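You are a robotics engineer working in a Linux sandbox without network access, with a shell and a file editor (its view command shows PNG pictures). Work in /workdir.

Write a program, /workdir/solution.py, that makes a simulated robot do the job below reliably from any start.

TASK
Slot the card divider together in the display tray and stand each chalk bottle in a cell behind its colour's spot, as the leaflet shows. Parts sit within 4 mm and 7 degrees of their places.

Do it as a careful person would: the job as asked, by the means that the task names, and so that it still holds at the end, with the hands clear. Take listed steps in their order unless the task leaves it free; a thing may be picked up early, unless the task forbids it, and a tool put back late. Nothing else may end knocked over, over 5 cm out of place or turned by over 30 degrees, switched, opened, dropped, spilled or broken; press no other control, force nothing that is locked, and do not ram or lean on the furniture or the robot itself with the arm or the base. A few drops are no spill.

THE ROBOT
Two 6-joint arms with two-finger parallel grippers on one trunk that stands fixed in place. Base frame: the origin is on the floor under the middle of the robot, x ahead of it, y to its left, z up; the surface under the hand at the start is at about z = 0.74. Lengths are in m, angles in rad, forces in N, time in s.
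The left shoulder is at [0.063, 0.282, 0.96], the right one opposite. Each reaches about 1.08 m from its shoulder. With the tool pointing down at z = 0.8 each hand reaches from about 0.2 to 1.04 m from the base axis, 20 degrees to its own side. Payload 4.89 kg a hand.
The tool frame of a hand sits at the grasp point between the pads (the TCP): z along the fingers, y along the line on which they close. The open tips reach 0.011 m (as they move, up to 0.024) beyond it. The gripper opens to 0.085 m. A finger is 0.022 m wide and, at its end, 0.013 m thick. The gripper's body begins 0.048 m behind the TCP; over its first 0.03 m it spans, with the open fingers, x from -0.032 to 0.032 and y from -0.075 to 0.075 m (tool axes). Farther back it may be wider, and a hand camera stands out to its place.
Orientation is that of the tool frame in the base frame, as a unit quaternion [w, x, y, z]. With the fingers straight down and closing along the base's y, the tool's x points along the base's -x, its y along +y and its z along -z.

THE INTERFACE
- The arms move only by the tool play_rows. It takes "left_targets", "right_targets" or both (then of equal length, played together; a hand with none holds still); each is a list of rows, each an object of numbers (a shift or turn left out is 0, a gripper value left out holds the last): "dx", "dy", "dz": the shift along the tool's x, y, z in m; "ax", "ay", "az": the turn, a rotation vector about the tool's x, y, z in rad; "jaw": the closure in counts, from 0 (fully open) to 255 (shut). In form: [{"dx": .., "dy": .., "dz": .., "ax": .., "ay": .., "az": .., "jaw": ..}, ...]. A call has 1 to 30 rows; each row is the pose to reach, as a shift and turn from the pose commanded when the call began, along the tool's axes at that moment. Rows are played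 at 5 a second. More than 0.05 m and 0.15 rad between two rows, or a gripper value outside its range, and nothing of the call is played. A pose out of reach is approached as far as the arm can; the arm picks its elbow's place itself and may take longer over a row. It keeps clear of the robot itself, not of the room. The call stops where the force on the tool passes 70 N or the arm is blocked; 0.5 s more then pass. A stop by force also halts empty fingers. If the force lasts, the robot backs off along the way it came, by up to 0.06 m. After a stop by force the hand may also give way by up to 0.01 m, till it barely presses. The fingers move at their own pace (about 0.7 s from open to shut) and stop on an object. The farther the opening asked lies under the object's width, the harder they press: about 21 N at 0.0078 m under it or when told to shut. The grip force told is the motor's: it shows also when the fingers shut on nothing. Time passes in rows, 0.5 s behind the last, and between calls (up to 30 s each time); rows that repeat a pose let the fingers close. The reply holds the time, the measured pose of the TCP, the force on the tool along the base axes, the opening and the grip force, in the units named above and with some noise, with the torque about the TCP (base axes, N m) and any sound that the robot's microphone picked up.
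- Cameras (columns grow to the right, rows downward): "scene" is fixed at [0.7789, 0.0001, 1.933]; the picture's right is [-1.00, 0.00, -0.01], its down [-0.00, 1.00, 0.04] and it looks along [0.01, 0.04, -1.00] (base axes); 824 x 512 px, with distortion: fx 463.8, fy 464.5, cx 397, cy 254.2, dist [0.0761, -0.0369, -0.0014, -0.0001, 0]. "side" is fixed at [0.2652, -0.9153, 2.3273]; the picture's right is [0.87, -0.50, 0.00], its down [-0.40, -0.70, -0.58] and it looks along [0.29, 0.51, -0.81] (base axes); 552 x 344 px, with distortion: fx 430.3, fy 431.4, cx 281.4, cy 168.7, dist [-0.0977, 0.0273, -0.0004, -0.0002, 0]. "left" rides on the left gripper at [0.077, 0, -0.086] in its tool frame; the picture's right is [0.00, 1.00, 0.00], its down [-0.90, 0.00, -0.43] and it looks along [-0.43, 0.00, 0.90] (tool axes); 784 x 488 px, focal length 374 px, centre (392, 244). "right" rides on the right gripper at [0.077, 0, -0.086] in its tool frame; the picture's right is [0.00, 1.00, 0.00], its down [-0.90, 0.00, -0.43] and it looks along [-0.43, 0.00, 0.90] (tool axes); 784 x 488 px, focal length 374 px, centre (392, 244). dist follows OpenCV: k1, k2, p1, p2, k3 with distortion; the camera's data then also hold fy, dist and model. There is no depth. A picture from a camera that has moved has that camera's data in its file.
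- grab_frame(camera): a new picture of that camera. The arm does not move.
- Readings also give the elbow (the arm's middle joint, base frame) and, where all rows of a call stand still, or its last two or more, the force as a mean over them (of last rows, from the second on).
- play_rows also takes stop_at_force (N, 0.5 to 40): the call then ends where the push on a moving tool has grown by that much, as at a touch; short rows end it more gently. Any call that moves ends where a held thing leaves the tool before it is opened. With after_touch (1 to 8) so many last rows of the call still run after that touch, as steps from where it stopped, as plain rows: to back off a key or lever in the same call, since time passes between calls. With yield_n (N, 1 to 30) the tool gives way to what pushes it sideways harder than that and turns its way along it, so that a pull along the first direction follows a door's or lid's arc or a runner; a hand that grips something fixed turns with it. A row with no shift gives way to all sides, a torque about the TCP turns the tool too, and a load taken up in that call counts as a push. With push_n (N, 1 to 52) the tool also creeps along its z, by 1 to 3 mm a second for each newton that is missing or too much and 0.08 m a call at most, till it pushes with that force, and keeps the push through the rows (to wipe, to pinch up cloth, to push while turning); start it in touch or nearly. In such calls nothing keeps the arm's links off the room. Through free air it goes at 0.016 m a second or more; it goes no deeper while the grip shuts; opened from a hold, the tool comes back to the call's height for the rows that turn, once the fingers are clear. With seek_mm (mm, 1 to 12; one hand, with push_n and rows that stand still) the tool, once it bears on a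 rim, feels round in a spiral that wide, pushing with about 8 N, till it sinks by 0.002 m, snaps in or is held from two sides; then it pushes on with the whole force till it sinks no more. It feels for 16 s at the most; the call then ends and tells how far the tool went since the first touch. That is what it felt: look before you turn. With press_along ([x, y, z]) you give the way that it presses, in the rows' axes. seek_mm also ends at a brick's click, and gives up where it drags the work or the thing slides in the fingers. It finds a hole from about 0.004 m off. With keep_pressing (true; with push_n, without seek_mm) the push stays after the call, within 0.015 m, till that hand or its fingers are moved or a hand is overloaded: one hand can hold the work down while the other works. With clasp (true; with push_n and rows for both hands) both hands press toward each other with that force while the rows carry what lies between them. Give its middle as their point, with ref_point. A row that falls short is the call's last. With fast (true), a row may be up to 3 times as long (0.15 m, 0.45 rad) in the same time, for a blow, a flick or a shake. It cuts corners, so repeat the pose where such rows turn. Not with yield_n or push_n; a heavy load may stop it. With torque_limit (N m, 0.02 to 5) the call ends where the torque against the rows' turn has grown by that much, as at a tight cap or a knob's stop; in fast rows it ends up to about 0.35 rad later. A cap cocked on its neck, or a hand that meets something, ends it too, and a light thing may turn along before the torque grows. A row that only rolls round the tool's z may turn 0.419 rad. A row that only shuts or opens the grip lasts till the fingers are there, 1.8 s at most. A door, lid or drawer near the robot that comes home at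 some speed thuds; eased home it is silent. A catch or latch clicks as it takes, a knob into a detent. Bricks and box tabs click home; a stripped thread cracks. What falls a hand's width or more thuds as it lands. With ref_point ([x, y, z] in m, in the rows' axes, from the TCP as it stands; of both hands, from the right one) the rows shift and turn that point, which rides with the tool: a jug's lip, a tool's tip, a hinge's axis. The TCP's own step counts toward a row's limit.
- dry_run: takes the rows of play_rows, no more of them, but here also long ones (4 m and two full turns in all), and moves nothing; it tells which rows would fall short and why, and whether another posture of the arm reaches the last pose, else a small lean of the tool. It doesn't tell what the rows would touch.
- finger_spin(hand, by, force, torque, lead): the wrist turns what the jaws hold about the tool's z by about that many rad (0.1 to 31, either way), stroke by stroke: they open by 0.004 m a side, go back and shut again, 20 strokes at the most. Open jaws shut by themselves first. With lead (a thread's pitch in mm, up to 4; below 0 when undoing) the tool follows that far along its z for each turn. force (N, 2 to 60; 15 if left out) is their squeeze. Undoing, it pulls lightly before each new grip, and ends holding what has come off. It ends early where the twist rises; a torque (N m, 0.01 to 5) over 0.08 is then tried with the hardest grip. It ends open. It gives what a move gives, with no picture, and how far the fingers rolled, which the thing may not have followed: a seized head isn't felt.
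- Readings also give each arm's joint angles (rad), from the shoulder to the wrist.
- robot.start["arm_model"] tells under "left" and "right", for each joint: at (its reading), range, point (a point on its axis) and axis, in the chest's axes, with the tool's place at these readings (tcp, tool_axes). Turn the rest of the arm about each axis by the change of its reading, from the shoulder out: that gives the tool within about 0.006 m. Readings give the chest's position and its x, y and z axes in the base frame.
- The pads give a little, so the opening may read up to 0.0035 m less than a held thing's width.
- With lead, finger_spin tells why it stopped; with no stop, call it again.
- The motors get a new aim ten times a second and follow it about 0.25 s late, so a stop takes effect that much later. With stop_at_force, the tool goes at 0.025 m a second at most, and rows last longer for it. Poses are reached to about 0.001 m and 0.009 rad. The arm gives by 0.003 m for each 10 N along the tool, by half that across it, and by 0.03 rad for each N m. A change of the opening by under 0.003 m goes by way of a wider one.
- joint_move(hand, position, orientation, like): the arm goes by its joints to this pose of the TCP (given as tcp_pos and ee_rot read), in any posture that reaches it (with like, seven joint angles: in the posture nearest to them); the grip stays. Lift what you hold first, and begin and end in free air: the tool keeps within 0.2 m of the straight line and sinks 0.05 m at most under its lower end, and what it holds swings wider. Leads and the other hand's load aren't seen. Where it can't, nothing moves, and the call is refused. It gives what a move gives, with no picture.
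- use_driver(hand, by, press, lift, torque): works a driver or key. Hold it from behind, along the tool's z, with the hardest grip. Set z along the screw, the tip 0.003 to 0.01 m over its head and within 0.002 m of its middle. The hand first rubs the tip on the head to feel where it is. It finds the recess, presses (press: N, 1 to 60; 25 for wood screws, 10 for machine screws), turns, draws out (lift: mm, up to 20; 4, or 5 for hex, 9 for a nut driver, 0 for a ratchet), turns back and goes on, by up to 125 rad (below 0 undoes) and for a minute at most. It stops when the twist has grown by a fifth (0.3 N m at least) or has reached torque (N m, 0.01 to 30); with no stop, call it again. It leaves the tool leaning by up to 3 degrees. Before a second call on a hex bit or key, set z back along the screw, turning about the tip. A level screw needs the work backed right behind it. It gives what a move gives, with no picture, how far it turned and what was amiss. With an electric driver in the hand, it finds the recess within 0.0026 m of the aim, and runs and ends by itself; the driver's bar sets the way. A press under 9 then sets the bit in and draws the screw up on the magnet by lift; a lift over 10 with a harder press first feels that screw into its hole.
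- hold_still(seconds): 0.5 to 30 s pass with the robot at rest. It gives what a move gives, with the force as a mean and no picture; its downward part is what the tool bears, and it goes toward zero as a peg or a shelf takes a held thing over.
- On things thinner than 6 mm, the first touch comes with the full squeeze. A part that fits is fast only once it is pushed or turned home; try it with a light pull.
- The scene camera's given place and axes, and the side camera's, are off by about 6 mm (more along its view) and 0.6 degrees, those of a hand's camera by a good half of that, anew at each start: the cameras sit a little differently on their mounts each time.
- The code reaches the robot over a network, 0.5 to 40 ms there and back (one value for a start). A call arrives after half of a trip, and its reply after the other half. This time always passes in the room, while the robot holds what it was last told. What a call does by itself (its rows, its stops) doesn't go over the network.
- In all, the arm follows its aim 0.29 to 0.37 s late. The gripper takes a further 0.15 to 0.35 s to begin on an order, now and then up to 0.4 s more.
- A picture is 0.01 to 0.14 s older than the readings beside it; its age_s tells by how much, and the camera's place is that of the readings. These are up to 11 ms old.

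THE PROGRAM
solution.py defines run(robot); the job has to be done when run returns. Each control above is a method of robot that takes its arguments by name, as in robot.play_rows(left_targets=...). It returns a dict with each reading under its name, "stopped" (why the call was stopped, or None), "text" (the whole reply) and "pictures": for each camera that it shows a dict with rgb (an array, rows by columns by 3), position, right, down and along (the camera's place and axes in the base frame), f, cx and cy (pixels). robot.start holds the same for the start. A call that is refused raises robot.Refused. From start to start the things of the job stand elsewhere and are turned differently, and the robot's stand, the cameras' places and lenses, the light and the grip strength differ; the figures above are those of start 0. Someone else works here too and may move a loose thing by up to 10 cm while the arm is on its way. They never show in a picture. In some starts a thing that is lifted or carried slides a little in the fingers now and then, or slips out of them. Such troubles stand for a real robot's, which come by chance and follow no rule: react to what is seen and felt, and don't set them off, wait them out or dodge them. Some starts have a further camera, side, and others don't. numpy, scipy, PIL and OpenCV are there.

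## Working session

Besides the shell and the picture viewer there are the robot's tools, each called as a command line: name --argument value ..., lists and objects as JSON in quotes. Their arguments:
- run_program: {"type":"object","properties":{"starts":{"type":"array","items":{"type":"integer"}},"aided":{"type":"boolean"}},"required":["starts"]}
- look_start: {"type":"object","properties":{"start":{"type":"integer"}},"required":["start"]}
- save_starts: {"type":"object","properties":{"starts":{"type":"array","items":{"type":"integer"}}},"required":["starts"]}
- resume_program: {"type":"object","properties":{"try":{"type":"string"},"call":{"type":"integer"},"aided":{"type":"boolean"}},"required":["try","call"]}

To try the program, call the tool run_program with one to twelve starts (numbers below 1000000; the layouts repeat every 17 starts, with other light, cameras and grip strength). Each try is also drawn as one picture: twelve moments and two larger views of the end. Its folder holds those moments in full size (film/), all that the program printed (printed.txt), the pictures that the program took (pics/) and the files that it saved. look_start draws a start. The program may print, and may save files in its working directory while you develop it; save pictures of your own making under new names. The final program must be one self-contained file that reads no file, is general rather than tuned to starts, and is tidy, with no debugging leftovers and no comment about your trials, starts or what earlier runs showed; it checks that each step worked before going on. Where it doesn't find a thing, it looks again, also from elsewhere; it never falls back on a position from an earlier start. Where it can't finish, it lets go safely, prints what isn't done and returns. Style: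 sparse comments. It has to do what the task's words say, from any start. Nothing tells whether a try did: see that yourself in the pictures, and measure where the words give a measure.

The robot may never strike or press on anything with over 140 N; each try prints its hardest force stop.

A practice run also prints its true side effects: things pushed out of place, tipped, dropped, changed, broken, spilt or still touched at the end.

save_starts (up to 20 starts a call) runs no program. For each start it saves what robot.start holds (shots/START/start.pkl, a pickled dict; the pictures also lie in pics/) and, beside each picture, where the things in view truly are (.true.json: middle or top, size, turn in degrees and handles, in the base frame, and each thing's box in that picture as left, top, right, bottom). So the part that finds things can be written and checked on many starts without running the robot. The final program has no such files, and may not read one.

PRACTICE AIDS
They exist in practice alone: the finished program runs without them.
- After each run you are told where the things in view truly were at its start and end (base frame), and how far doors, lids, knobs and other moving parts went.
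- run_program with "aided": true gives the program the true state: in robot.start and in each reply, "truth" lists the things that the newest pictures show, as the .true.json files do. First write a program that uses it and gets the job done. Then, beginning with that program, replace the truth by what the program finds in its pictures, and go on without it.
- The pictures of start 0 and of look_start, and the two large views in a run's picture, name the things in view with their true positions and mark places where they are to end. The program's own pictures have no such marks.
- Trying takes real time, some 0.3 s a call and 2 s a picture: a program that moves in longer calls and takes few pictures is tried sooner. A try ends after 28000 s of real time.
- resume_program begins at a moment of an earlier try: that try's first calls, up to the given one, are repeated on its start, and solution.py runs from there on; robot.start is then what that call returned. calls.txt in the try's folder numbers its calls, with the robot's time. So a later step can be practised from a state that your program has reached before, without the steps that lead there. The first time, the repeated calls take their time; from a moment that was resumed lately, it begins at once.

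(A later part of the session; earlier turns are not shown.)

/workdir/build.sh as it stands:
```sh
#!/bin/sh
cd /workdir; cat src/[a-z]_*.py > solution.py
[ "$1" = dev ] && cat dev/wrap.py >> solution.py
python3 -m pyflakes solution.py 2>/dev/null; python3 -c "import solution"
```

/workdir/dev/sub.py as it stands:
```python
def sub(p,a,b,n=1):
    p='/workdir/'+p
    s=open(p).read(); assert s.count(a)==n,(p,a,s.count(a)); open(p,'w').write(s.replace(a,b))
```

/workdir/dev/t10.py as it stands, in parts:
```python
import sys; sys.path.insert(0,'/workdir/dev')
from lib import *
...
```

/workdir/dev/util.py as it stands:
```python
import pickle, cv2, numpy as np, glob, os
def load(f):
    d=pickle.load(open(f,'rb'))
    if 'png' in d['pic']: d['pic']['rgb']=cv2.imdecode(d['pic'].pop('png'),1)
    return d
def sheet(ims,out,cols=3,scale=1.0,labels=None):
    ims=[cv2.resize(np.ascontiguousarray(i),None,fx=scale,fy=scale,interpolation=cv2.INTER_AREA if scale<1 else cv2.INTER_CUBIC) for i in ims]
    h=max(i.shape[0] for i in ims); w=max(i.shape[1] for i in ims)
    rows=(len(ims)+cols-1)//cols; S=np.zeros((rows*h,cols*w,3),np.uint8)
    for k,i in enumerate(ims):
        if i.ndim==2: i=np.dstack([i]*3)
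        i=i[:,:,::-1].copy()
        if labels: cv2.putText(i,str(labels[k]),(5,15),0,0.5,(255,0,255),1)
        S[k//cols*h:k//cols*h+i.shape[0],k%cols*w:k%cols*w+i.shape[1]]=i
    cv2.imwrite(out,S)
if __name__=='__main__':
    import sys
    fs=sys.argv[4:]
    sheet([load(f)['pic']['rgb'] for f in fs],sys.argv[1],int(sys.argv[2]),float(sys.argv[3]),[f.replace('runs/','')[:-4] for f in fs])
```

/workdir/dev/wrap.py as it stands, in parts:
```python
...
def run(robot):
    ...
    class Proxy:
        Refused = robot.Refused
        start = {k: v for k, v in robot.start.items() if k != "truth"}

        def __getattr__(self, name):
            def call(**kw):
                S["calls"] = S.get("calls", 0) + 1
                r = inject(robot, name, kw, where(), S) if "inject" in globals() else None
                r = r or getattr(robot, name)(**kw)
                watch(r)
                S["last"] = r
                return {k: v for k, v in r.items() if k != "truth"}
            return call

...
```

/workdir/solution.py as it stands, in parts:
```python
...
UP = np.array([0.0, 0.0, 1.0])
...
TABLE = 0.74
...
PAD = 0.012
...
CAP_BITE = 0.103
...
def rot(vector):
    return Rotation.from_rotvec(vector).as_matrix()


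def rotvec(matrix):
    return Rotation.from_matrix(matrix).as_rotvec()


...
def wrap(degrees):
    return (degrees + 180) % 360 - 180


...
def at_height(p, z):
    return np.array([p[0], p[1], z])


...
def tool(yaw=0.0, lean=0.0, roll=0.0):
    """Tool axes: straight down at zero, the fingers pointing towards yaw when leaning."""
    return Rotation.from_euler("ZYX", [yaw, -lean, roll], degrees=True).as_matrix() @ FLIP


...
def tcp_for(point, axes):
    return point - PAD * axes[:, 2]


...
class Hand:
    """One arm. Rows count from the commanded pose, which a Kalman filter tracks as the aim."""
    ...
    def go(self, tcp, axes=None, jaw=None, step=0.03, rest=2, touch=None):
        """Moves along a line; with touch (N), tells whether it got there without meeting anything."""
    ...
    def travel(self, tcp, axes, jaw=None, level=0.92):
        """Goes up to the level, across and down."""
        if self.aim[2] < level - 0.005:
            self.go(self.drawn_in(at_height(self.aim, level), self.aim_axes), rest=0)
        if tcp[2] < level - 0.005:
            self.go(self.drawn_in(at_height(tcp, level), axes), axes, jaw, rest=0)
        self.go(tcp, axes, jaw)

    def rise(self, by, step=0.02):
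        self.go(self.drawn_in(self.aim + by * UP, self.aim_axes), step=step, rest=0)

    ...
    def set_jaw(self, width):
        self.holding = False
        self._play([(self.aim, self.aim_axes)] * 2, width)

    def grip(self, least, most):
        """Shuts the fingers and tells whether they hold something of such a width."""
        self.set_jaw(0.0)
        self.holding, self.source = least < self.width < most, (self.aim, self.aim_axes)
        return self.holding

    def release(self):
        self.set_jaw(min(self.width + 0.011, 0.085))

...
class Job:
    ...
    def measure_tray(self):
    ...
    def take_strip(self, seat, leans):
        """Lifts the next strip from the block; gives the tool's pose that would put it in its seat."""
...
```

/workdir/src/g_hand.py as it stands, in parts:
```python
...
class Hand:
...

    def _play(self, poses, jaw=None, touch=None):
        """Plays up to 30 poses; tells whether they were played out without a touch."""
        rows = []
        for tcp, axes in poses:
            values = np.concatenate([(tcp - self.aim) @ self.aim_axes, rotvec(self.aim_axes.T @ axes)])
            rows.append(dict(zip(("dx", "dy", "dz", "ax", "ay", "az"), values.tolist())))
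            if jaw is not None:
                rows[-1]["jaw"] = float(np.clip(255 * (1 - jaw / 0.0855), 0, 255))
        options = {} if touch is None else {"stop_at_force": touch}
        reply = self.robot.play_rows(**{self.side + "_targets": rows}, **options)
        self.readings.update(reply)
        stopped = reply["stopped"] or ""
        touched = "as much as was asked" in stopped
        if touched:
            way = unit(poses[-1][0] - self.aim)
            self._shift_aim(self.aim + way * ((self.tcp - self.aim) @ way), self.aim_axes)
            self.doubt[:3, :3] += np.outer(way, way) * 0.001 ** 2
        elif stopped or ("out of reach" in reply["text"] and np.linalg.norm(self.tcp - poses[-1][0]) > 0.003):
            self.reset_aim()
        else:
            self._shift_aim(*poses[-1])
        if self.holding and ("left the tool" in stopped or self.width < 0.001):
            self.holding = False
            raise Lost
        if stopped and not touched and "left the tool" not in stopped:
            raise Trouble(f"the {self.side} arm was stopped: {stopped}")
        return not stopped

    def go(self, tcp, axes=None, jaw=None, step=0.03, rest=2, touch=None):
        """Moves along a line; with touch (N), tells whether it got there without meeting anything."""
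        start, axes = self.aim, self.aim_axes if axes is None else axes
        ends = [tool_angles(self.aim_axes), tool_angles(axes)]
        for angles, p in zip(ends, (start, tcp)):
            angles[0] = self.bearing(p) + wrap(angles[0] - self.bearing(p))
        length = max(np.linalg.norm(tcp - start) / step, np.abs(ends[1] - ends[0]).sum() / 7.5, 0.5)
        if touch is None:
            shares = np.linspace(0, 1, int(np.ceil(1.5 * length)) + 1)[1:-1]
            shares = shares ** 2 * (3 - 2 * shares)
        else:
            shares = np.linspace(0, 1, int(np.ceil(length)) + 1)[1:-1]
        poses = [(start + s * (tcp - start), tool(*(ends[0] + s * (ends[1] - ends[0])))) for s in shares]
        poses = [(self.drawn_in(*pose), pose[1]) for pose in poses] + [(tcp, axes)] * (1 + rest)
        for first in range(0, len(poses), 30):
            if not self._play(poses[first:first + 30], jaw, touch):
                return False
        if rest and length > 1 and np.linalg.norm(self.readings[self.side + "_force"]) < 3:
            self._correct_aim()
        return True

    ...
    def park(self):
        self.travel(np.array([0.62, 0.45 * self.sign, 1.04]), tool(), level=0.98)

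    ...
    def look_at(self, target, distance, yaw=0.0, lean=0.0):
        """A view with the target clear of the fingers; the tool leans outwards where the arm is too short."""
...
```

View /workdir/v/a.png

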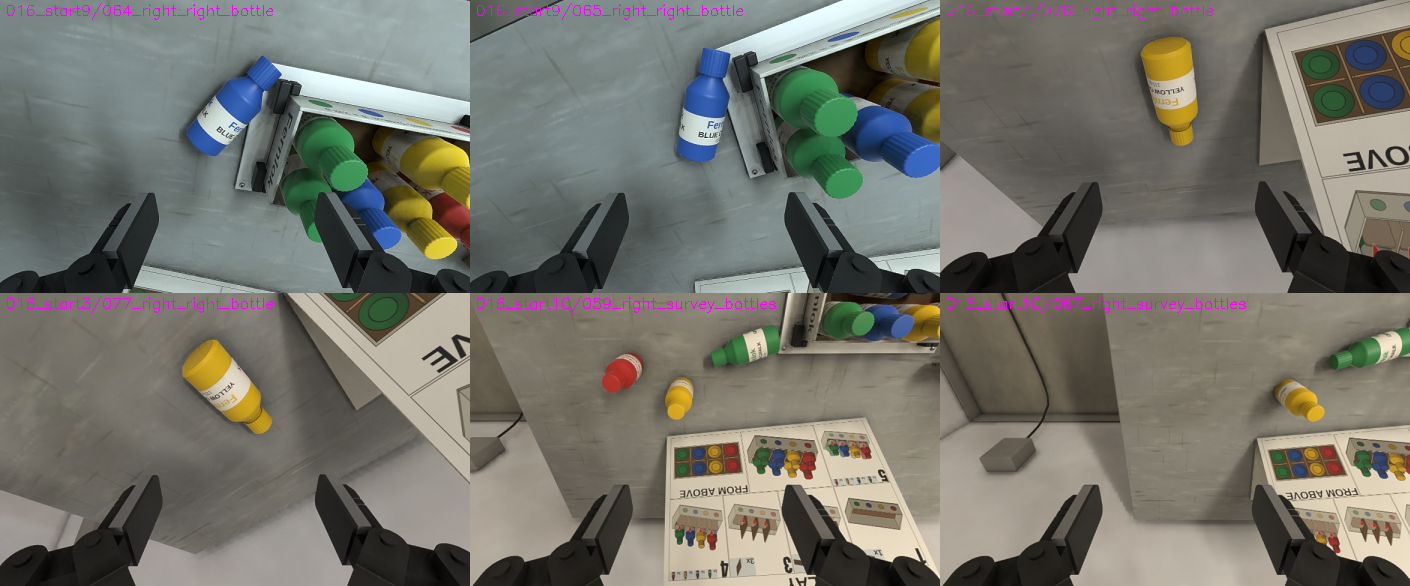

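```bash
cd /workdir; cat src/[a-g]_*.py > solution.py; cat >> solution.py <<'E'

def run(robot):
    R = dict(robot.start)
    h = Hand(robot, "right", R)
    def B(p):
        return np.array(min((t for t in R["truth"] if "bottle" in t["name"]), key=lambda t: np.linalg.norm(np.array(t["centre"])[:2] - p[:2]))["centre"])
    rng = np.random.default_rng(int(1e4 * sum(np.abs(robot.start["left_force"]) * [1, 7, 31])))
    b = B(np.array([0.6, -0.25]))
    tcp = tcp_for(at_height(b, TABLE + CAP_BITE), tool())
    h.travel(tcp, tool(), 0.048, 0.93); h.grip(0.02, 0.05)
    home = np.array([0.66, 0.04, 0.795])
    h.travel(at_height(home, tcp[2] + 0.003), tool(), level=1.0); h.go(h.aim - 0.008 * UP, step=0.004, touch=4); h.release(); h.rise(0.05)
    b = home
    f = open("exp.txt", "w")
    for k in range(45):
        bite, lean = rng.uniform(0.04, 0.066), rng.choice([35, 40, 45, 50]) * rng.choice([-1, 1, 1])
        axes = tool(0 if lean > 0 else 180, lean)
        if k % 9 == 0:
            keep = lean
            h.travel(at_height(b, 0.92), tool(40 if lean > 0 else -140, lean), 0.064)
        lean = abs(lean) * np.sign(keep); axes = tool(40 if lean > 0 else -140, lean)
        b = B(b)
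        if b[2] < 0.79: break
        tcp = tcp_for(at_height(b, TABLE + bite), axes)
        try:
            h.go(tcp - 0.04 * axes[:, 2] + 0.01 * UP, axes, jaw=0.064, rest=0)
            h.go(tcp, step=0.01)
            h.grip(0.02, 0.05)
            h.go(h.aim + at_height(home - b, 0.008), rest=0)
            h.go(h.aim - 0.016 * UP, step=0.003, touch=3)
        except Lost:
            continue
        z1 = h.tcp[2] - TABLE + PAD * axes[2, 2]
        a = B(b)
        h.set_jaw(0.066)
        c = B(b)
        h.go(h.aim - 0.05 * axes[:, 2] + 0.02 * UP, step=0.015, rest=0)
        d = B(b)
        print("%.4f %d %.4f %.1f %.1f" % (bite, lean, z1, np.linalg.norm((c - a)[:2]) * 1000, np.linalg.norm((d - a)[:2]) * 1000), file=f, flush=True)
E
```

```text
(no output)
```

run_program --starts '[4,15,8,3]' --aided true

```text
start 4: the program ran to its end; ended at 19 s after 10 calls; force stops 0; side effects: none; picture: runs/017_start4/film.png
truly, at the start (base frame, m): long divider strip middle [0.869, 0.178, 0.783], turned -104.0 degrees; short divider strip middle [0.709, 0.219, 0.783], turned -104.0 degrees; short divider strip middle [0.762, 0.205, 0.783], turned -104.0 degrees; short divider strip middle [0.816, 0.192, 0.783], turned -104.0 degrees; red chalk bottle middle [0.827, -0.587, 0.795], turned 133.0 degrees; red chalk bottle middle [0.719, -0.582, 0.795], turned 10.0 degrees; yellow chalk bottle middle [0.658, -0.359, 0.795], turned -52.0 degrees; yellow chalk bottle middle [0.868, -0.497, 0.795], turned -105.0 degrees; blue chalk bottle middle [0.735, -0.385, 0.795], turned 75.0 degrees; blue chalk bottle middle [0.777, -0.475, 0.795], turned 90.0 degrees; green chalk bottle middle [0.923, -0.314, 0.795], turned 93.0 degrees; green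 chalk bottle middle [0.638, -0.446, 0.795], turned -147.0 degrees; grooved block middle [0.789, 0.198, 0.752], turned -104.0 degrees; display tray middle [0.74, -0.15, 0.775], turned -90.0 degrees
truly, at the end (base frame, m): long divider strip middle [0.869, 0.178, 0.783], turned -104.0 degrees; short divider strip middle [0.709, 0.219, 0.783], turned -104.0 degrees; short divider strip middle [0.762, 0.205, 0.783], turned -104.0 degrees; short divider strip middle [0.816, 0.192, 0.783], turned -104.0 degrees; red chalk bottle middle [0.827, -0.587, 0.795], turned 133.0 degrees; red chalk bottle middle [0.719, -0.582, 0.795], turned 10.0 degrees; yellow chalk bottle middle [0.663, 0.099, 0.762], turned -1.0 degrees; yellow chalk bottle middle [0.868, -0.497, 0.795], turned -105.0 degrees; blue chalk bottle middle [0.735, -0.385, 0.795], turned 75.0 degrees; blue chalk bottle middle [0.777, -0.475, 0.795], turned 90.0 degrees; green chalk bottle middle [0.923, -0.314, 0.795], turned 93.0 degrees; green chalk bottle middle [0.638, -0.446, 0.795], turned -147.0 degrees; display tray middle [0.74, -0.15, 0.775], turned -90.0 degrees; grooved block middle [0.789, 0.198, 0.752], turned -104.0 degrees; leaflet middle [1.052, -0.049, 0.873], turned -89.0 degrees

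start 15: the program crashed; ended at 427 s after 220 calls; force stops 0; side effects: none; picture: runs/017_start15/film.png
truly, at the start (base frame, m): long divider strip middle [0.789, 0.154, 0.783], turned -119.0 degrees; short divider strip middle [0.645, 0.236, 0.783], turned -119.0 degrees; short divider strip middle [0.693, 0.209, 0.783], turned -119.0 degrees; short divider strip middle [0.741, 0.181, 0.783], turned -119.0 degrees; red chalk bottle middle [0.788, -0.55, 0.795], turned 157.0 degrees; red chalk bottle middle [0.696, -0.542, 0.795], turned -30.0 degrees; yellow chalk bottle middle [0.622, -0.338, 0.795], turned -109.0 degrees; yellow chalk bottle middle [0.92, -0.477, 0.795], turned -105.0 degrees; blue chalk bottle middle [0.76, -0.357, 0.795], turned 58.0 degrees; blue chalk bottle middle [0.733, -0.464, 0.795], turned 101.0 degrees; green chalk bottle middle [0.836, -0.359, 0.795], turned -157.0 degrees; green chalk bottle middle [0.629, -0.439, 0.795], turned -27.0 degrees; grooved block middle [0.717, 0.195, 0.752], turned -119.0 degrees; display tray middle [0.74, -0.15, 0.775], turned -90.0 degrees
truly, at the end (base frame, m): long divider strip middle [0.789, 0.154, 0.783], turned -119.0 degrees; short divider strip middle [0.645, 0.236, 0.783], turned -119.0 degrees; short divider strip middle [0.693, 0.209, 0.783], turned -119.0 degrees; short divider strip middle [0.741, 0.181, 0.783], turned -119.0 degrees; red chalk bottle middle [0.788, -0.55, 0.795], turned 157.0 degrees; red chalk bottle middle [0.696, -0.542, 0.795], turned -30.0 degrees; yellow chalk bottle middle [0.661, 0.041, 0.795], turned -113.0 degrees; yellow chalk bottle middle [0.92, -0.477, 0.795], turned -105.0 degrees; blue chalk bottle middle [0.76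, -0.357, 0.795], turned 58.0 degrees; blue chalk bottle middle [0.733, -0.464, 0.795], turned 101.0 degrees; green chalk bottle middle [0.836, -0.359, 0.795], turned -157.0 degrees; green chalk bottle middle [0.629, -0.439, 0.795], turned -27.0 degrees; display tray middle [0.74, -0.15, 0.775], turned -90.0 degrees; grooved block middle [0.717, 0.195, 0.752], turned -119.0 degrees; leaflet middle [1.017, -0.103, 0.873], turned -96.0 degrees
Traceback (most recent call last):
  File "solution.py", line 831, in run
    h.go(h.aim - 0.016 * UP, step=0.003, touch=3)
    ~~~~^^^^^^^^^^^^^^^^^^^^^^^^^^^^^^^^^^^^^^^^^
  File "solution.py", line 736, in go
    if not self._play(poses[first:first + 30], jaw, touch):
           ~~~~~~~~~~^^^^^^^^^^^^^^^^^^^^^^^^^^^^^^^^^^^^^
  File "solution.py", line 718, in _play
    raise Trouble(f"the {self.side} arm was stopped: {stopped}")
<run_path>.Trouble: the right arm was stopped: stopped in row 4 (left hand): the arm was blocked (hand on the other arm); the commanded pose is now the measured one

start 8: the program crashed; ended at 9 s after 4 calls; force stops 0; side effects: none; picture: runs/017_start8/film.png
truly, at the start (base frame, m): long divider strip middle [0.919, 0.151, 0.783], turned -79.0 degrees; short divider strip middle [0.757, 0.12, 0.783], turned -79.0 degrees; short divider strip middle [0.811, 0.13, 0.783], turned -79.0 degrees; short divider strip middle [0.865, 0.141, 0.783], turned -79.0 degrees; red chalk bottle middle [0.886, -0.536, 0.795], turned 128.0 degrees; red chalk bottle middle [0.756, -0.512, 0.795], turned 19.0 degrees; yellow chalk bottle middle [0.717, -0.308, 0.795], turned -107.0 degrees; yellow chalk bottle middle [1.064, -0.362, 0.795], turned -81.0 degrees; blue chalk bottle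 middle [0.812, -0.33, 0.795], turned -79.0 degrees; blue chalk bottle middle [0.889, -0.444, 0.795], turned 69.0 degrees; green chalk bottle middle [0.971, -0.318, 0.795], turned -163.0 degrees; green chalk bottle middle [0.775, -0.41, 0.795], turned -69.0 degrees; grooved block middle [0.838, 0.135, 0.752], turned -79.0 degrees; display tray middle [0.84, -0.1, 0.775], turned -90.0 degrees
truly, at the end (base frame, m): long divider strip middle [0.919, 0.151, 0.783], turned -79.0 degrees; short divider strip middle [0.757, 0.12, 0.783], turned -79.0 degrees; short divider strip middle [0.811, 0.13, 0.783], turned -79.0 degrees; short divider strip middle [0.865, 0.141, 0.783], turned -79.0 degrees; red chalk bottle middle [0.886, -0.536, 0.795], turned 128.0 degrees; red chalk bottle middle [0.756, -0.512, 0.795], turned 19.0 degrees; yellow chalk bottle middle [0.718, -0.311, 0.799], turned -105.0 degrees; yellow chalk bottle middle [1.064, -0.362, 0.795], turned -81.0 degrees; blue chalk bottle middle [0.812, -0.33, 0.795], turned -79.0 degrees; blue chalk bottle middle [0.889, -0.444, 0.795], turned 69.0 degrees; green chalk bottle middle [0.971, -0.318, 0.795], turned -163.0 degrees; green chalk bottle middle [0.775, -0.41, 0.795], turned -69.0 degrees; grooved block middle [0.838, 0.135, 0.752], turned -79.0 degrees; display tray middle [0.84, -0.1, 0.775], turned -90.0 degrees
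Traceback (most recent call last):
  File "solution.py", line 813, in run
    h.travel(at_height(home, tcp[2] + 0.003), tool(), level=1.0); h.go(h.aim - 0.008 * UP, step=0.004, touch=4); h.release(); h.rise(0.05)
    ~~~~~~~~^^^^^^^^^^^^^^^^^^^^^^^^^^^^^^^^^^^^^^^^^^^^^^^^^^^^
  File "solution.py", line 745, in travel
    self.go(self.drawn_in(at_height(self.aim, level), self.aim_axes), rest=0)
    ~~~~~~~^^^^^^^^^^^^^^^^^^^^^^^^^^^^^^^^^^^^^^^^^^^^^^^^^^^^^^^^^^^^^^^^^^
  File "solution.py", line 736, in go
    if not self._play(poses[first:first + 30], jaw, touch):
           ~~~~~~~~~~^^^^^^^^^^^^^^^^^^^^^^^^^^^^^^^^^^^^^
  File "solution.py", line 716, in _play
    raise Lost
<run_path>.Lost

start 3: the program crashed; ended at 507 s after 274 calls; force stops 0; side effects: none; picture: runs/017_start3/film.png
truly, at the start (base frame, m): long divider strip middle [0.902, 0.225, 0.783], turned -98.0 degrees; short divider strip middle [0.738, 0.248, 0.783], turned -98.0 degrees; short divider strip middle [0.793, 0.24, 0.783], turned -98.0 degrees; short divider strip middle [0.847, 0.233, 0.783], turned -98.0 degrees; red chalk bottle middle [0.83, -0.497, 0.795], turned 123.0 degrees; red chalk bottle middle [0.725, -0.486, 0.795], turned 19.0 degrees; yellow chalk bottle middle [0.729, -0.329, 0.795], turned -81.0 degrees; yellow chalk bottle middle [0.962, -0.422, 0.795], turned -146.0 degrees; blue chalk bottle middle [0.912, -0.257, 0.795], turned -177.0 degrees; blue chalk bottle middle [0.799, -0.369, 0.795], turned 95.0 degrees; green chalk bottle middle [0.892, -0.335, 0.795], turned -159.0 degrees; green chalk bottle middle [0.73, -0.401, 0.795], turned -25.0 degrees; display tray middle [0.79, -0.1, 0.775], turned -90.0 degrees; grooved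 block middle [0.82, 0.236, 0.752], turned -98.0 degrees
truly, at the end (base frame, m): long divider strip middle [0.902, 0.225, 0.783], turned -98.0 degrees; short divider strip middle [0.738, 0.248, 0.783], turned -98.0 degrees; short divider strip middle [0.793, 0.24, 0.783], turned -98.0 degrees; short divider strip middle [0.847, 0.233, 0.783], turned -98.0 degrees; red chalk bottle middle [0.83, -0.497, 0.795], turned 123.0 degrees; red chalk bottle middle [0.725, -0.486, 0.795], turned 19.0 degrees; yellow chalk bottle middle [0.66, 0.039, 0.795], turned -77.0 degrees; yellow chalk bottle middle [0.962, -0.422, 0.795], turned -146.0 degrees; blue chalk bottle middle [0.912, -0.257, 0.795], turned -177.0 degrees; blue chalk bottle middle [0.799, -0.369, 0.795], turned 95.0 degrees; green chalk bottle middle [0.892, -0.335, 0.795], turned -159.0 degrees; green chalk bottle middle [0.73, -0.401, 0.795], turned -25.0 degrees; display tray middle [0.79, -0.1, 0.775], turned -90.0 degrees; grooved block middle [0.82, 0.236, 0.752], turned -98.0 degrees
Traceback (most recent call last):
  File "solution.py", line 821, in run
    h.travel(at_height(b, 0.92), tool(40 if lean > 0 else -140, lean), 0.064)
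    ~~~~~~~~^^^^^^^^^^^^^^^^^^^^^^^^^^^^^^^^^^^^^^^^^^^^^^^^^^^^^^^^^^^^^^^^^
  File "solution.py", line 748, in travel
    self.go(tcp, axes, jaw)
    ~~~~~~~^^^^^^^^^^^^^^^^
  File "solution.py", line 736, in go
    if not self._play(poses[first:first + 30], jaw, touch):
           ~~~~~~~~~~^^^^^^^^^^^^^^^^^^^^^^^^^^^^^^^^^^^^^
  File "solution.py", line 702, in _play
    reply = self.robot.play_rows(**{self.side + "_targets": rows}, **options)
Refused: row 1 steps farther than a row can; nothing moved
```

```bash
cd /workdir; python3 - <<'E'
import numpy as np,glob
A=np.vstack([np.loadtxt(f).reshape(-1,5) for f in glob.glob('runs/017*/exp.txt')])
for lo in np.arange(0.038,0.069,0.003):
    m=(A[:,2]>=lo)&(A[:,2]<lo+0.003); print('%.3f'%lo,m.sum(),A[m&(A[:,4]>2.5)].tolist())
E
```

```text
0.038 5 []
0.041 4 []
0.044 5 []
0.047 9 []
0.050 6 []
0.053 8 []
0.056 9 []
0.059 9 []
0.062 5 []
0.065 1 []
0.068 0 []<stdin>:2: UserWarning: loadtxt: input contained no data: "runs/017_start4/exp.txt"
```

```bash
cd /workdir; python3 - <<'E'
import sys; sys.path.insert(0,'dev')
from sub import sub
g='src/g_hand.py'
sub(g,'''        for first in range(0, len(poses), 30):
            if not self._play(poses[first:first + 30], jaw, touch):
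                return False
''','''        while poses:
            poses = self._in_steps(poses)
            if not self._play(poses[:30], jaw, touch):
                return False
            poses = poses[30:]
''')
sub(g,'''    def _play(self''','''    def _in_steps(self, poses):
        """The poses, with more between them where a step is too long for a row."""
        steps = [(self.aim, self.aim_axes)]
        for tcp, axes in poses:
            start, before = steps[-1]
            spin = rotvec(axes @ before.T)
            count = 1 + int(max(np.linalg.norm(tcp - start) / 0.045, np.linalg.norm(spin) / 0.145))
            steps += [(start + s * (tcp - start), rot(s * spin) @ before) for s in np.arange(1, count + 1) / count]
        return steps[1:]

    def _play(self''')
E
cat > dev/drop_strips.py <<'E'


# ---- practice: each strip is dropped on its way ----
def _do(self):
    self.left.park()
    self.measure_tray()
    for slot in (None, 1, 0, -1):
        seat = self.seat(slot)
        try:
            tcp, axes = self.take_strip(seat, (20, 25, 30) if slot is None else (0, 10, 15, 20, 25, 30, 35))
            self.left.travel(tcp + self.tray.axes @ [0, 0.07, 0.1], axes, level=0.915)
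        except Lost:
            pass
        self.grooves.pop(0)
        self.left.rise(0.04)
        self.look_around()
def look_around(self):
    a, b = self.block.foot, self.tray.middle
    for t in (a, (a + b) / 2):
        for yaw, lean in ((0, 0), (-60, 15)):
            self.left.look_at(at_height(t, TABLE), 0.36, yaw, lean)
    print("LANDED", [(t["name"][:5], t["centre"], t["yaw"], t["tilt"]) for t in self.left.robot.state["r"]["truth"] if "strip" in t["name"]])
Job.do, Job.look_around = _do, look_around
_rng = None


def inject(robot, name, kw, where, S):
    global _rng
    _rng = _rng or np.random.default_rng(int(1e4 * sum(np.abs(robot.start["left_force"]) * [1, 7, 31])))
    h = S["hands"].get("left")
    if name != "play_rows" or not h or not h.holding or "take_strip" in where:
        return None
    rows = kw["left_targets"]
    k = _rng.integers(0, max(2, min(14, len(rows) - 5)))
    r = robot.play_rows(left_targets=[dict(q, jaw=225.0) if i >= k else q for i, q in enumerate(rows[:k + 4])])
    print("DROP", k, len(rows), r["left_tcp_pos"])
    return dict(r, stopped="it left the tool")
E
python3 - <<'E'
import sys; sys.path.insert(0,'/workdir/dev')
from sub import sub
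sub('dev/wrap.py','        Refused = robot.Refused\n','        Refused, state = robot.Refused, S\n')
E
./build.sh dev; cat dev/drop_strips.py >> solution.py
```

```text
(no output)
```

run_program --starts '[0,1,3,5,11,15]' --aided true

```text
start 0: the program ran to its end; ended at 156 s after 63 calls; force stops 0; side effects: none; picture: runs/018_start0/film.png
truly, at the start (base frame, m): long divider strip middle [0.95, 0.401, 0.783], turned -74.0 degrees; short divider strip middle [0.791, 0.357, 0.783], turned -74.0 degrees; short divider strip middle [0.844, 0.372, 0.783], turned -74.0 degrees; short divider strip middle [0.897, 0.387, 0.783], turned -74.0 degrees; red chalk bottle middle [0.751, -0.365, 0.795], turned 135.0 degrees; red chalk bottle middle [0.617, -0.384, 0.795], turned -5.0 degrees; yellow chalk bottle middle [0.646, -0.158, 0.795], turned -86.0 degrees; yellow chalk bottle middle [0.963, -0.206, 0.795], turned -125.0 degrees; blue chalk bottle middle [0.875, -0.09, 0.795], turned 41.0 degrees; blue chalk bottle middle [0.819, -0.276, 0.795], turned 127.0 degrees; green chalk bottle middle [0.751, -0.159, 0.795], turned -50.0 degrees; green chalk bottle middle [0.66, -0.237, 0.795], turned -16.0 degrees; display tray middle [0.74, 0.05, 0.775], turned -90.0 degrees; grooved block middle [0.871, 0.379, 0.752], turned -74.0 degrees
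truly, at the end (base frame, m): long divider strip middle [0.827, 0.239, 0.779], turned -89.0 degrees; short divider strip middle [0.788, 0.356, 0.783], turned -74.0 degrees; short divider strip middle [0.846, 0.372, 0.783], turned -74.0 degrees; short divider strip middle [0.897, 0.387, 0.783], turned -74.0 degrees; red chalk bottle middle [0.751, -0.365, 0.795], turned 135.0 degrees; red chalk bottle middle [0.617, -0.384, 0.795], turned -5.0 degrees; yellow chalk bottle middle [0.646, -0.158, 0.795], turned -86.0 degrees; yellow chalk bottle middle [0.963, -0.206, 0.795], turned -125.0 degrees; blue chalk bottle middle [0.875, -0.09, 0.795], turned 41.0 degrees; blue chalk bottle middle [0.819, -0.276, 0.795], turned 127.0 degrees; green chalk bottle middle [0.751, -0.159, 0.795], turned -50.0 degrees; green chalk bottle middle [0.66, -0.237, 0.795], turned -16.0 degrees; grooved block middle [0.871, 0.379, 0.752], turned -74.0 degrees
LOST 101.0 call 38  [0.7942 0.1942 0.9202]
Not finished: the block with the strips was not found. Still to place: 4 of the 4 strips and 8 of the 8 bottles.

start 1: the program ran to its end; ended at 264 s after 111 calls; force stops 0; side effects: none; picture: runs/018_start1/film.png
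truly, at the start (base frame, m): long divider strip middle [0.804, 0.282, 0.783], turned -70.0 degrees; short divider strip middle [0.649, 0.226, 0.783], turned -70.0 degrees; short divider strip middle [0.701, 0.245, 0.783], turned -70.0 degrees; short divider strip middle [0.753, 0.264, 0.783], turned -70.0 degrees; red chalk bottle middle [0.805, -0.486, 0.795], turned 174.0 degrees; red chalk bottle middle [0.64, -0.518, 0.795], turned -18.0 degrees; yellow chalk bottle middle [0.638, -0.305, 0.795], turned -62.0 degrees; yellow chalk bottle middle [0.948, -0.377, 0.795], turned -119.0 degrees; blue chalk bottle middle [0.719, -0.317, 0.795], turned 34.0 degrees; blue chalk bottle middle [0.858, -0.416, 0.795], turned 78.0 degrees; green chalk bottle middle [0.901, -0.252, 0.795], turned 160.0 degrees; green chalk bottle middle [0.737, -0.398, 0.795], turned -14.0 degrees; grooved block middle [0.727, 0.254, 0.752], turned -70.0 degrees; display tray middle [0.74, -0.1, 0.775], turned -90.0 degrees
truly, at the end (base frame, m): long divider strip middle [0.761, 0.074, 0.813], turned -84.0 degrees; short divider strip middle [0.661, 0.106, 0.754], turned -37.0 degrees; short divider strip middle [0.705, 0.208, 0.799], turned -62.0 degrees; short divider strip middle [0.749, 0.205, 0.799], turned -59.0 degrees; red chalk bottle middle [0.805, -0.486, 0.795], turned 174.0 degrees; red chalk bottle middle [0.64, -0.518, 0.795], turned -18.0 degrees; yellow chalk bottle middle [0.638, -0.305, 0.795], turned -62.0 degrees; yellow chalk bottle middle [0.948, -0.377, 0.795], turned -119.0 degrees; blue chalk bottle middle [0.719, -0.317, 0.795], turned 34.0 degrees; blue chalk bottle middle [0.858, -0.416, 0.795], turned 78.0 degrees; green chalk bottle middle [0.901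, -0.252, 0.795], turned 160.0 degrees; green chalk bottle middle [0.737, -0.398, 0.795], turned -14.0 degrees; grooved block middle [0.726, 0.254, 0.752], turned -70.0 degrees
LOST 106.8 call 40  [ 0.7424 -0.0122  0.9193]
LOST 153.8 call 60  [0.7072 0.0961 0.9195]
LOST 197.6 call 80  [0.7178 0.1203 0.9179]
LOST 240.4 call 100  [0.748  0.1188 0.921 ]
The divider is built and all bottles stand in their cells.

start 3: the program ran to its end; ended at 381 s after 158 calls; force stops 0; side effects: none; picture: runs/018_start3/film.png
truly, at the start (base frame, m): long divider strip middle [0.902, 0.225, 0.783], turned -98.0 degrees; short divider strip middle [0.738, 0.248, 0.783], turned -98.0 degrees; short divider strip middle [0.793, 0.24, 0.783], turned -98.0 degrees; short divider strip middle [0.847, 0.233, 0.783], turned -98.0 degrees; red chalk bottle middle [0.83, -0.497, 0.795], turned 123.0 degrees; red chalk bottle middle [0.725, -0.486, 0.795], turned 19.0 degrees; yellow chalk bottle middle [0.729, -0.329, 0.795], turned -81.0 degrees; yellow chalk bottle middle [0.962, -0.422, 0.795], turned -146.0 degrees; blue chalk bottle middle [0.912, -0.257, 0.795], turned -177.0 degrees; blue chalk bottle middle [0.799, -0.369, 0.795], turned 95.0 degrees; green chalk bottle middle [0.892, -0.335, 0.795], turned -159.0 degrees; green chalk bottle middle [0.73, -0.401, 0.795], turned -25.0 degrees; display tray middle [0.79, -0.1, 0.775], turned -90.0 degrees; grooved block middle [0.82, 0.236, 0.752], turned -98.0 degrees
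truly, at the end (base frame, m): long divider strip middle [0.847, 0.096, 0.757], turned -146.0 degrees; short divider strip middle [0.738, 0.247, 0.783], turned -98.0 degrees; short divider strip middle [0.793, 0.24, 0.783], turned -98.0 degrees; short divider strip middle [0.847, 0.233, 0.783], turned -98.0 degrees; red chalk bottle middle [0.83, -0.497, 0.795], turned 123.0 degrees; red chalk bottle middle [0.725, -0.486, 0.795], turned 19.0 degrees; yellow chalk bottle middle [0.729, -0.329, 0.795], turned -81.0 degrees; yellow chalk bottle middle [0.962, -0.422, 0.795], turned -146.0 degrees; blue chalk bottle middle [0.912, -0.257, 0.795], turned -177.0 degrees; blue chalk bottle middle [0.799, -0.369, 0.795], turned 95.0 degrees; green chalk bottle middle [0.892, -0.335, 0.795], turned -159.0 degrees; green chalk bottle middle [0.73, -0.401, 0.795], turned -25.0 degrees; grooved block middle [0.82, 0.236, 0.752], turned -98.0 degrees
LOST 105.9 call 40  [0.8581 0.1309 0.9177]
LOST 180.9 call 71  [0.8279 0.0923 0.9197]
Not finished: no strip could be taken from the block. Still to place: 4 of the 4 strips and 8 of the 8 bottles.

start 5: the program ran to its end; ended at 279 s after 123 calls; force stops 0; side effects: none; picture: runs/018_start5/film.png
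truly, at the start (base frame, m): long divider strip middle [0.937, 0.11, 0.783], turned -97.0 degrees; short divider strip middle [0.774, 0.131, 0.783], turned -97.0 degrees; short divider strip middle [0.828, 0.124, 0.783], turned -97.0 degrees; short divider strip middle [0.883, 0.117, 0.783], turned -97.0 degrees; red chalk bottle middle [0.801, -0.5, 0.795], turned 147.0 degrees; red chalk bottle middle [0.634, -0.527, 0.795], turned 25.0 degrees; yellow chalk bottle middle [0.621, -0.295, 0.795], turned -64.0 degrees; yellow chalk bottle middle [0.908, -0.302, 0.795], turned -72.0 degrees; blue chalk bottle middle [0.718, -0.301, 0.795], turned 44.0 degrees; blue chalk bottle middle [0.805, -0.402, 0.795], turned 77.0 degrees; green chalk bottle middle [0.821, -0.299, 0.795], turned -143.0 degrees; green chalk bottle middle [0.666, -0.387, 0.795], turned -29.0 degrees; display tray middle [0.74, -0.1, 0.775], turned -90.0 degrees; grooved block middle [0.856, 0.12, 0.752], turned -97.0 degrees
truly, at the end (base frame, m): long divider strip middle [0.825, 0.007, 0.78], turned -65.0 degrees; short divider strip middle [0.811, 0.163, 0.798], turned -31.0 degrees; short divider strip middle [0.836, 0.121, 0.783], turned -96.0 degrees; short divider strip middle [0.888, 0.116, 0.783], turned -96.0 degrees; red chalk bottle middle [0.801, -0.5, 0.795], turned 147.0 degrees; red chalk bottle middle [0.634, -0.527, 0.795], turned 25.0 degrees; yellow chalk bottle middle [0.621, -0.295, 0.795], turned -64.0 degrees; yellow chalk bottle middle [0.908, -0.302, 0.795], turned -72.0 degrees; blue chalk bottle middle [0.718, -0.301, 0.795], turned 44.0 degrees; blue chalk bottle middle [0.805, -0.402, 0.795], turned 77.0 degrees; green chalk bottle middle [0.821, -0.299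, 0.795], turned -143.0 degrees; green chalk bottle middle [0.666, -0.387, 0.795], turned -29.0 degrees
LOST 107.0 call 40  [ 0.7433 -0.0225  0.9186]
LOST 166.7 call 68  [0.7728 0.1152 0.9163]
Not finished: no strip could be taken from the block. Still to place: 4 of the 4 strips and 8 of the 8 bottles.

start 11: the program ran to its end; ended at 162 s after 65 calls; force stops 0; side effects: none; picture: runs/018_start11/film.png
truly, at the start (base frame, m): long divider strip middle [0.959, 0.239, 0.783], turned -65.0 degrees; short divider strip middle [0.81, 0.17, 0.783], turned -65.0 degrees; short divider strip middle [0.859, 0.193, 0.783], turned -65.0 degrees; short divider strip middle [0.909, 0.216, 0.783], turned -65.0 degrees; red chalk bottle middle [0.878, -0.489, 0.795], turned 140.0 degrees; red chalk bottle middle [0.789, -0.539, 0.795], turned 6.0 degrees; yellow chalk bottle middle [0.676, -0.282, 0.795], turned -118.0 degrees; yellow chalk bottle middle [0.867, -0.411, 0.795], turned 75.0 degrees; blue chalk bottle middle [0.766, -0.315, 0.795], turned 32.0 degrees; blue chalk bottle middle [0.786, -0.443, 0.795], turned 105.0 degrees; green chalk bottle middle [0.948, -0.328, 0.795], turned -166.0 degrees; green chalk bottle middle [0.703, -0.409, 0.795], turned -37.0 degrees; display tray middle [0.79, -0.1, 0.775], turned -90.0 degrees; grooved block middle [0.884, 0.204, 0.752], turned -65.0 degrees
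truly, at the end (base frame, m): long divider strip middle [0.879, 0.039, 0.761], turned -32.0 degrees; short divider strip middle [0.811, 0.171, 0.783], turned -65.0 degrees; short divider strip middle [0.859, 0.193, 0.783], turned -65.0 degrees; short divider strip middle [0.909, 0.216, 0.783], turned -65.0 degrees; red chalk bottle middle [0.878, -0.489, 0.795], turned 140.0 degrees; red chalk bottle middle [0.789, -0.539, 0.795], turned 6.0 degrees; yellow chalk bottle middle [0.676, -0.282, 0.795], turned -118.0 degrees; yellow chalk bottle middle [0.867, -0.411, 0.795], turned 75.0 degrees; blue chalk bottle middle [0.766, -0.315, 0.795], turned 32.0 degrees; blue chalk bottle middle [0.786, -0.443, 0.795], turned 105.0 degrees; green chalk bottle middle [0.948, -0.328, 0.795], turned -166.0 degrees; green chalk bottle middle [0.703, -0.409, 0.795], turned -37.0 degrees
LOST 106.0 call 40  [ 0.8049 -0.0023  0.9186]
Not finished: the block with the strips was not found. Still to place: 4 of the 4 strips and 8 of the 8 bottles.

start 15: the program ran to its end; ended at 256 s after 115 calls; force stops 0; side effects: none; picture: runs/018_start15/film.png
truly, at the start (base frame, m): long divider strip middle [0.789, 0.154, 0.783], turned -119.0 degrees; short divider strip middle [0.645, 0.236, 0.783], turned -119.0 degrees; short divider strip middle [0.693, 0.209, 0.783], turned -119.0 degrees; short divider strip middle [0.741, 0.181, 0.783], turned -119.0 degrees; red chalk bottle middle [0.788, -0.55, 0.795], turned 157.0 degrees; red chalk bottle middle [0.696, -0.542, 0.795], turned -30.0 degrees; yellow chalk bottle middle [0.622, -0.338, 0.795], turned -109.0 degrees; yellow chalk bottle middle [0.92, -0.477, 0.795], turned -105.0 degrees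; blue chalk bottle middle [0.76, -0.357, 0.795], turned 58.0 degrees; blue chalk bottle middle [0.733, -0.464, 0.795], turned 101.0 degrees; green chalk bottle middle [0.836, -0.359, 0.795], turned -157.0 degrees; green chalk bottle middle [0.629, -0.439, 0.795], turned -27.0 degrees; grooved block middle [0.717, 0.195, 0.752], turned -119.0 degrees; display tray middle [0.74, -0.15, 0.775], turned -90.0 degrees
truly, at the end (base frame, m): long divider strip middle [0.76, 0.161, 0.782], turned -119.0 degrees; short divider strip middle [0.672, 0.121, 0.782], turned -121.0 degrees; short divider strip middle [0.691, 0.21, 0.783], turned -119.0 degrees; short divider strip middle [0.738, 0.183, 0.783], turned -119.0 degrees; red chalk bottle middle [0.788, -0.55, 0.795], turned 157.0 degrees; red chalk bottle middle [0.696, -0.542, 0.795], turned -30.0 degrees; yellow chalk bottle middle [0.622, -0.338, 0.795], turned -109.0 degrees; yellow chalk bottle middle [0.92, -0.477, 0.795], turned -105.0 degrees; blue chalk bottle middle [0.76, -0.357, 0.795], turned 58.0 degrees; blue chalk bottle middle [0.733, -0.464, 0.795], turned 101.0 degrees; green chalk bottle middle [0.836, -0.359, 0.795], turned -157.0 degrees; green chalk bottle middle [0.629, -0.439, 0.795], turned -27.0 degrees; grooved block middle [0.717, 0.195, 0.752], turned -119.0 degrees; display tray middle [0.74, -0.15, 0.775], turned -90.0 degrees
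LOST 106.9 call 40  [0.7776 0.0974 0.9151]
LOST 153.0 call 60  [0.6972 0.0879 0.9195]
Not finished: no strip could be taken from the block. Still to place: 4 of the 4 strips and 8 of the 8 bottles.
```

```bash
cd /workdir; grep -h LANDED runs/018*/log.txt | cut -c1-230; python3 dev/util.py v/a.png 3 0.6 $(for s in 0 1 3 5 11 15; do ls runs/018_start$s/*look_around.pkl | sed -n '4p'; done; for s in 1 3 5 ; do ls runs/018_start$s/*look_around.pkl | tail -1; done)
```

```text
LANDED [('long ', [0.827, 0.239, 0.779], -89.0, 46), ('short', [0.788, 0.356, 0.783], -74.0, 7), ('short', [0.846, 0.372, 0.783], -74.0, 3), ('short', [0.897, 0.387, 0.783], -74.0, 0)]
LANDED [('long ', [0.761, 0.074, 0.813], -84.0, 24), ('short', [0.649, 0.226, 0.783], -70.0, 0), ('short', [0.701, 0.245, 0.783], -70.0, 0), ('short', [0.752, 0.263, 0.783], -70.0, 0)]
LANDED [('long ', [0.761, 0.074, 0.813], -84.0, 24), ('short', [0.662, 0.106, 0.754], -38.0, 97), ('short', [0.701, 0.245, 0.783], -70.0, 0), ('short', [0.752, 0.263, 0.783], -70.0, 0)]
LANDED [('long ', [0.761, 0.074, 0.813], -84.0, 24), ('short', [0.662, 0.106, 0.754], -38.0, 96), ('short', [0.704, 0.207, 0.799], -62.0, 2), ('short', [0.752, 0.263, 0.783], -70.0, 0)]
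LANDED [('long ', [0.761, 0.074, 0.813], -84.0, 24), ('short', [0.661, 0.106, 0.754], -37.0, 96), ('short', [0.705, 0.208, 0.799], -62.0, 0), ('short', [0.749, 0.205, 0.799], -59.0, 0)]
LANDED [('long ', [0.879, 0.039, 0.761], -32.0, 79), ('short', [0.811, 0.171, 0.783], -65.0, 3), ('short', [0.859, 0.193, 0.783], -65.0, 0), ('short', [0.909, 0.216, 0.783], -65.0, 0)]
LANDED [('long ', [0.761, 0.161, 0.781], -119.0, 58), ('short', [0.645, 0.236, 0.783], -119.0, 0), ('short', [0.693, 0.209, 0.783], -119.0, 0), ('short', [0.738, 0.183, 0.783], -119.0, 7)]
LANDED [('long ', [0.76, 0.161, 0.782], -119.0, 58), ('short', [0.672, 0.121, 0.782], -121.0, 48), ('short', [0.691, 0.21, 0.783], -119.0, 3), ('short', [0.738, 0.183, 0.783], -119.0, 7)]
LANDED [('long ', [0.885, 0.185, 0.799], -97.0, 0), ('short', [0.738, 0.247, 0.783], -98.0, 0), ('short', [0.793, 0.24, 0.783], -98.0, 0), ('short', [0.847, 0.233, 0.783], -98.0, 0)]
LANDED [('long ', [0.847, 0.096, 0.757], -146.0, 95), ('short', [0.738, 0.247, 0.783], -98.0, 0), ('short', [0.793, 0.24, 0.783], -98.0, 0), ('short', [0.847, 0.233, 0.783], -98.0, 0)]
LANDED [('long ', [0.807, 0.012, 0.787], -81.0, 34), ('short', [0.776, 0.127, 0.783], -96.0, 4), ('short', [0.835, 0.121, 0.783], -96.0, 3), ('short', [0.888, 0.116, 0.783], -96.0, 0)]
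LANDED [('long ', [0.825, 0.007, 0.78], -65.0, 49), ('short', [0.811, 0.163, 0.798], -31.0, 78), ('short', [0.836, 0.121, 0.783], -96.0, 7), ('short', [0.888, 0.116, 0.783], -96.0, 0)]
```

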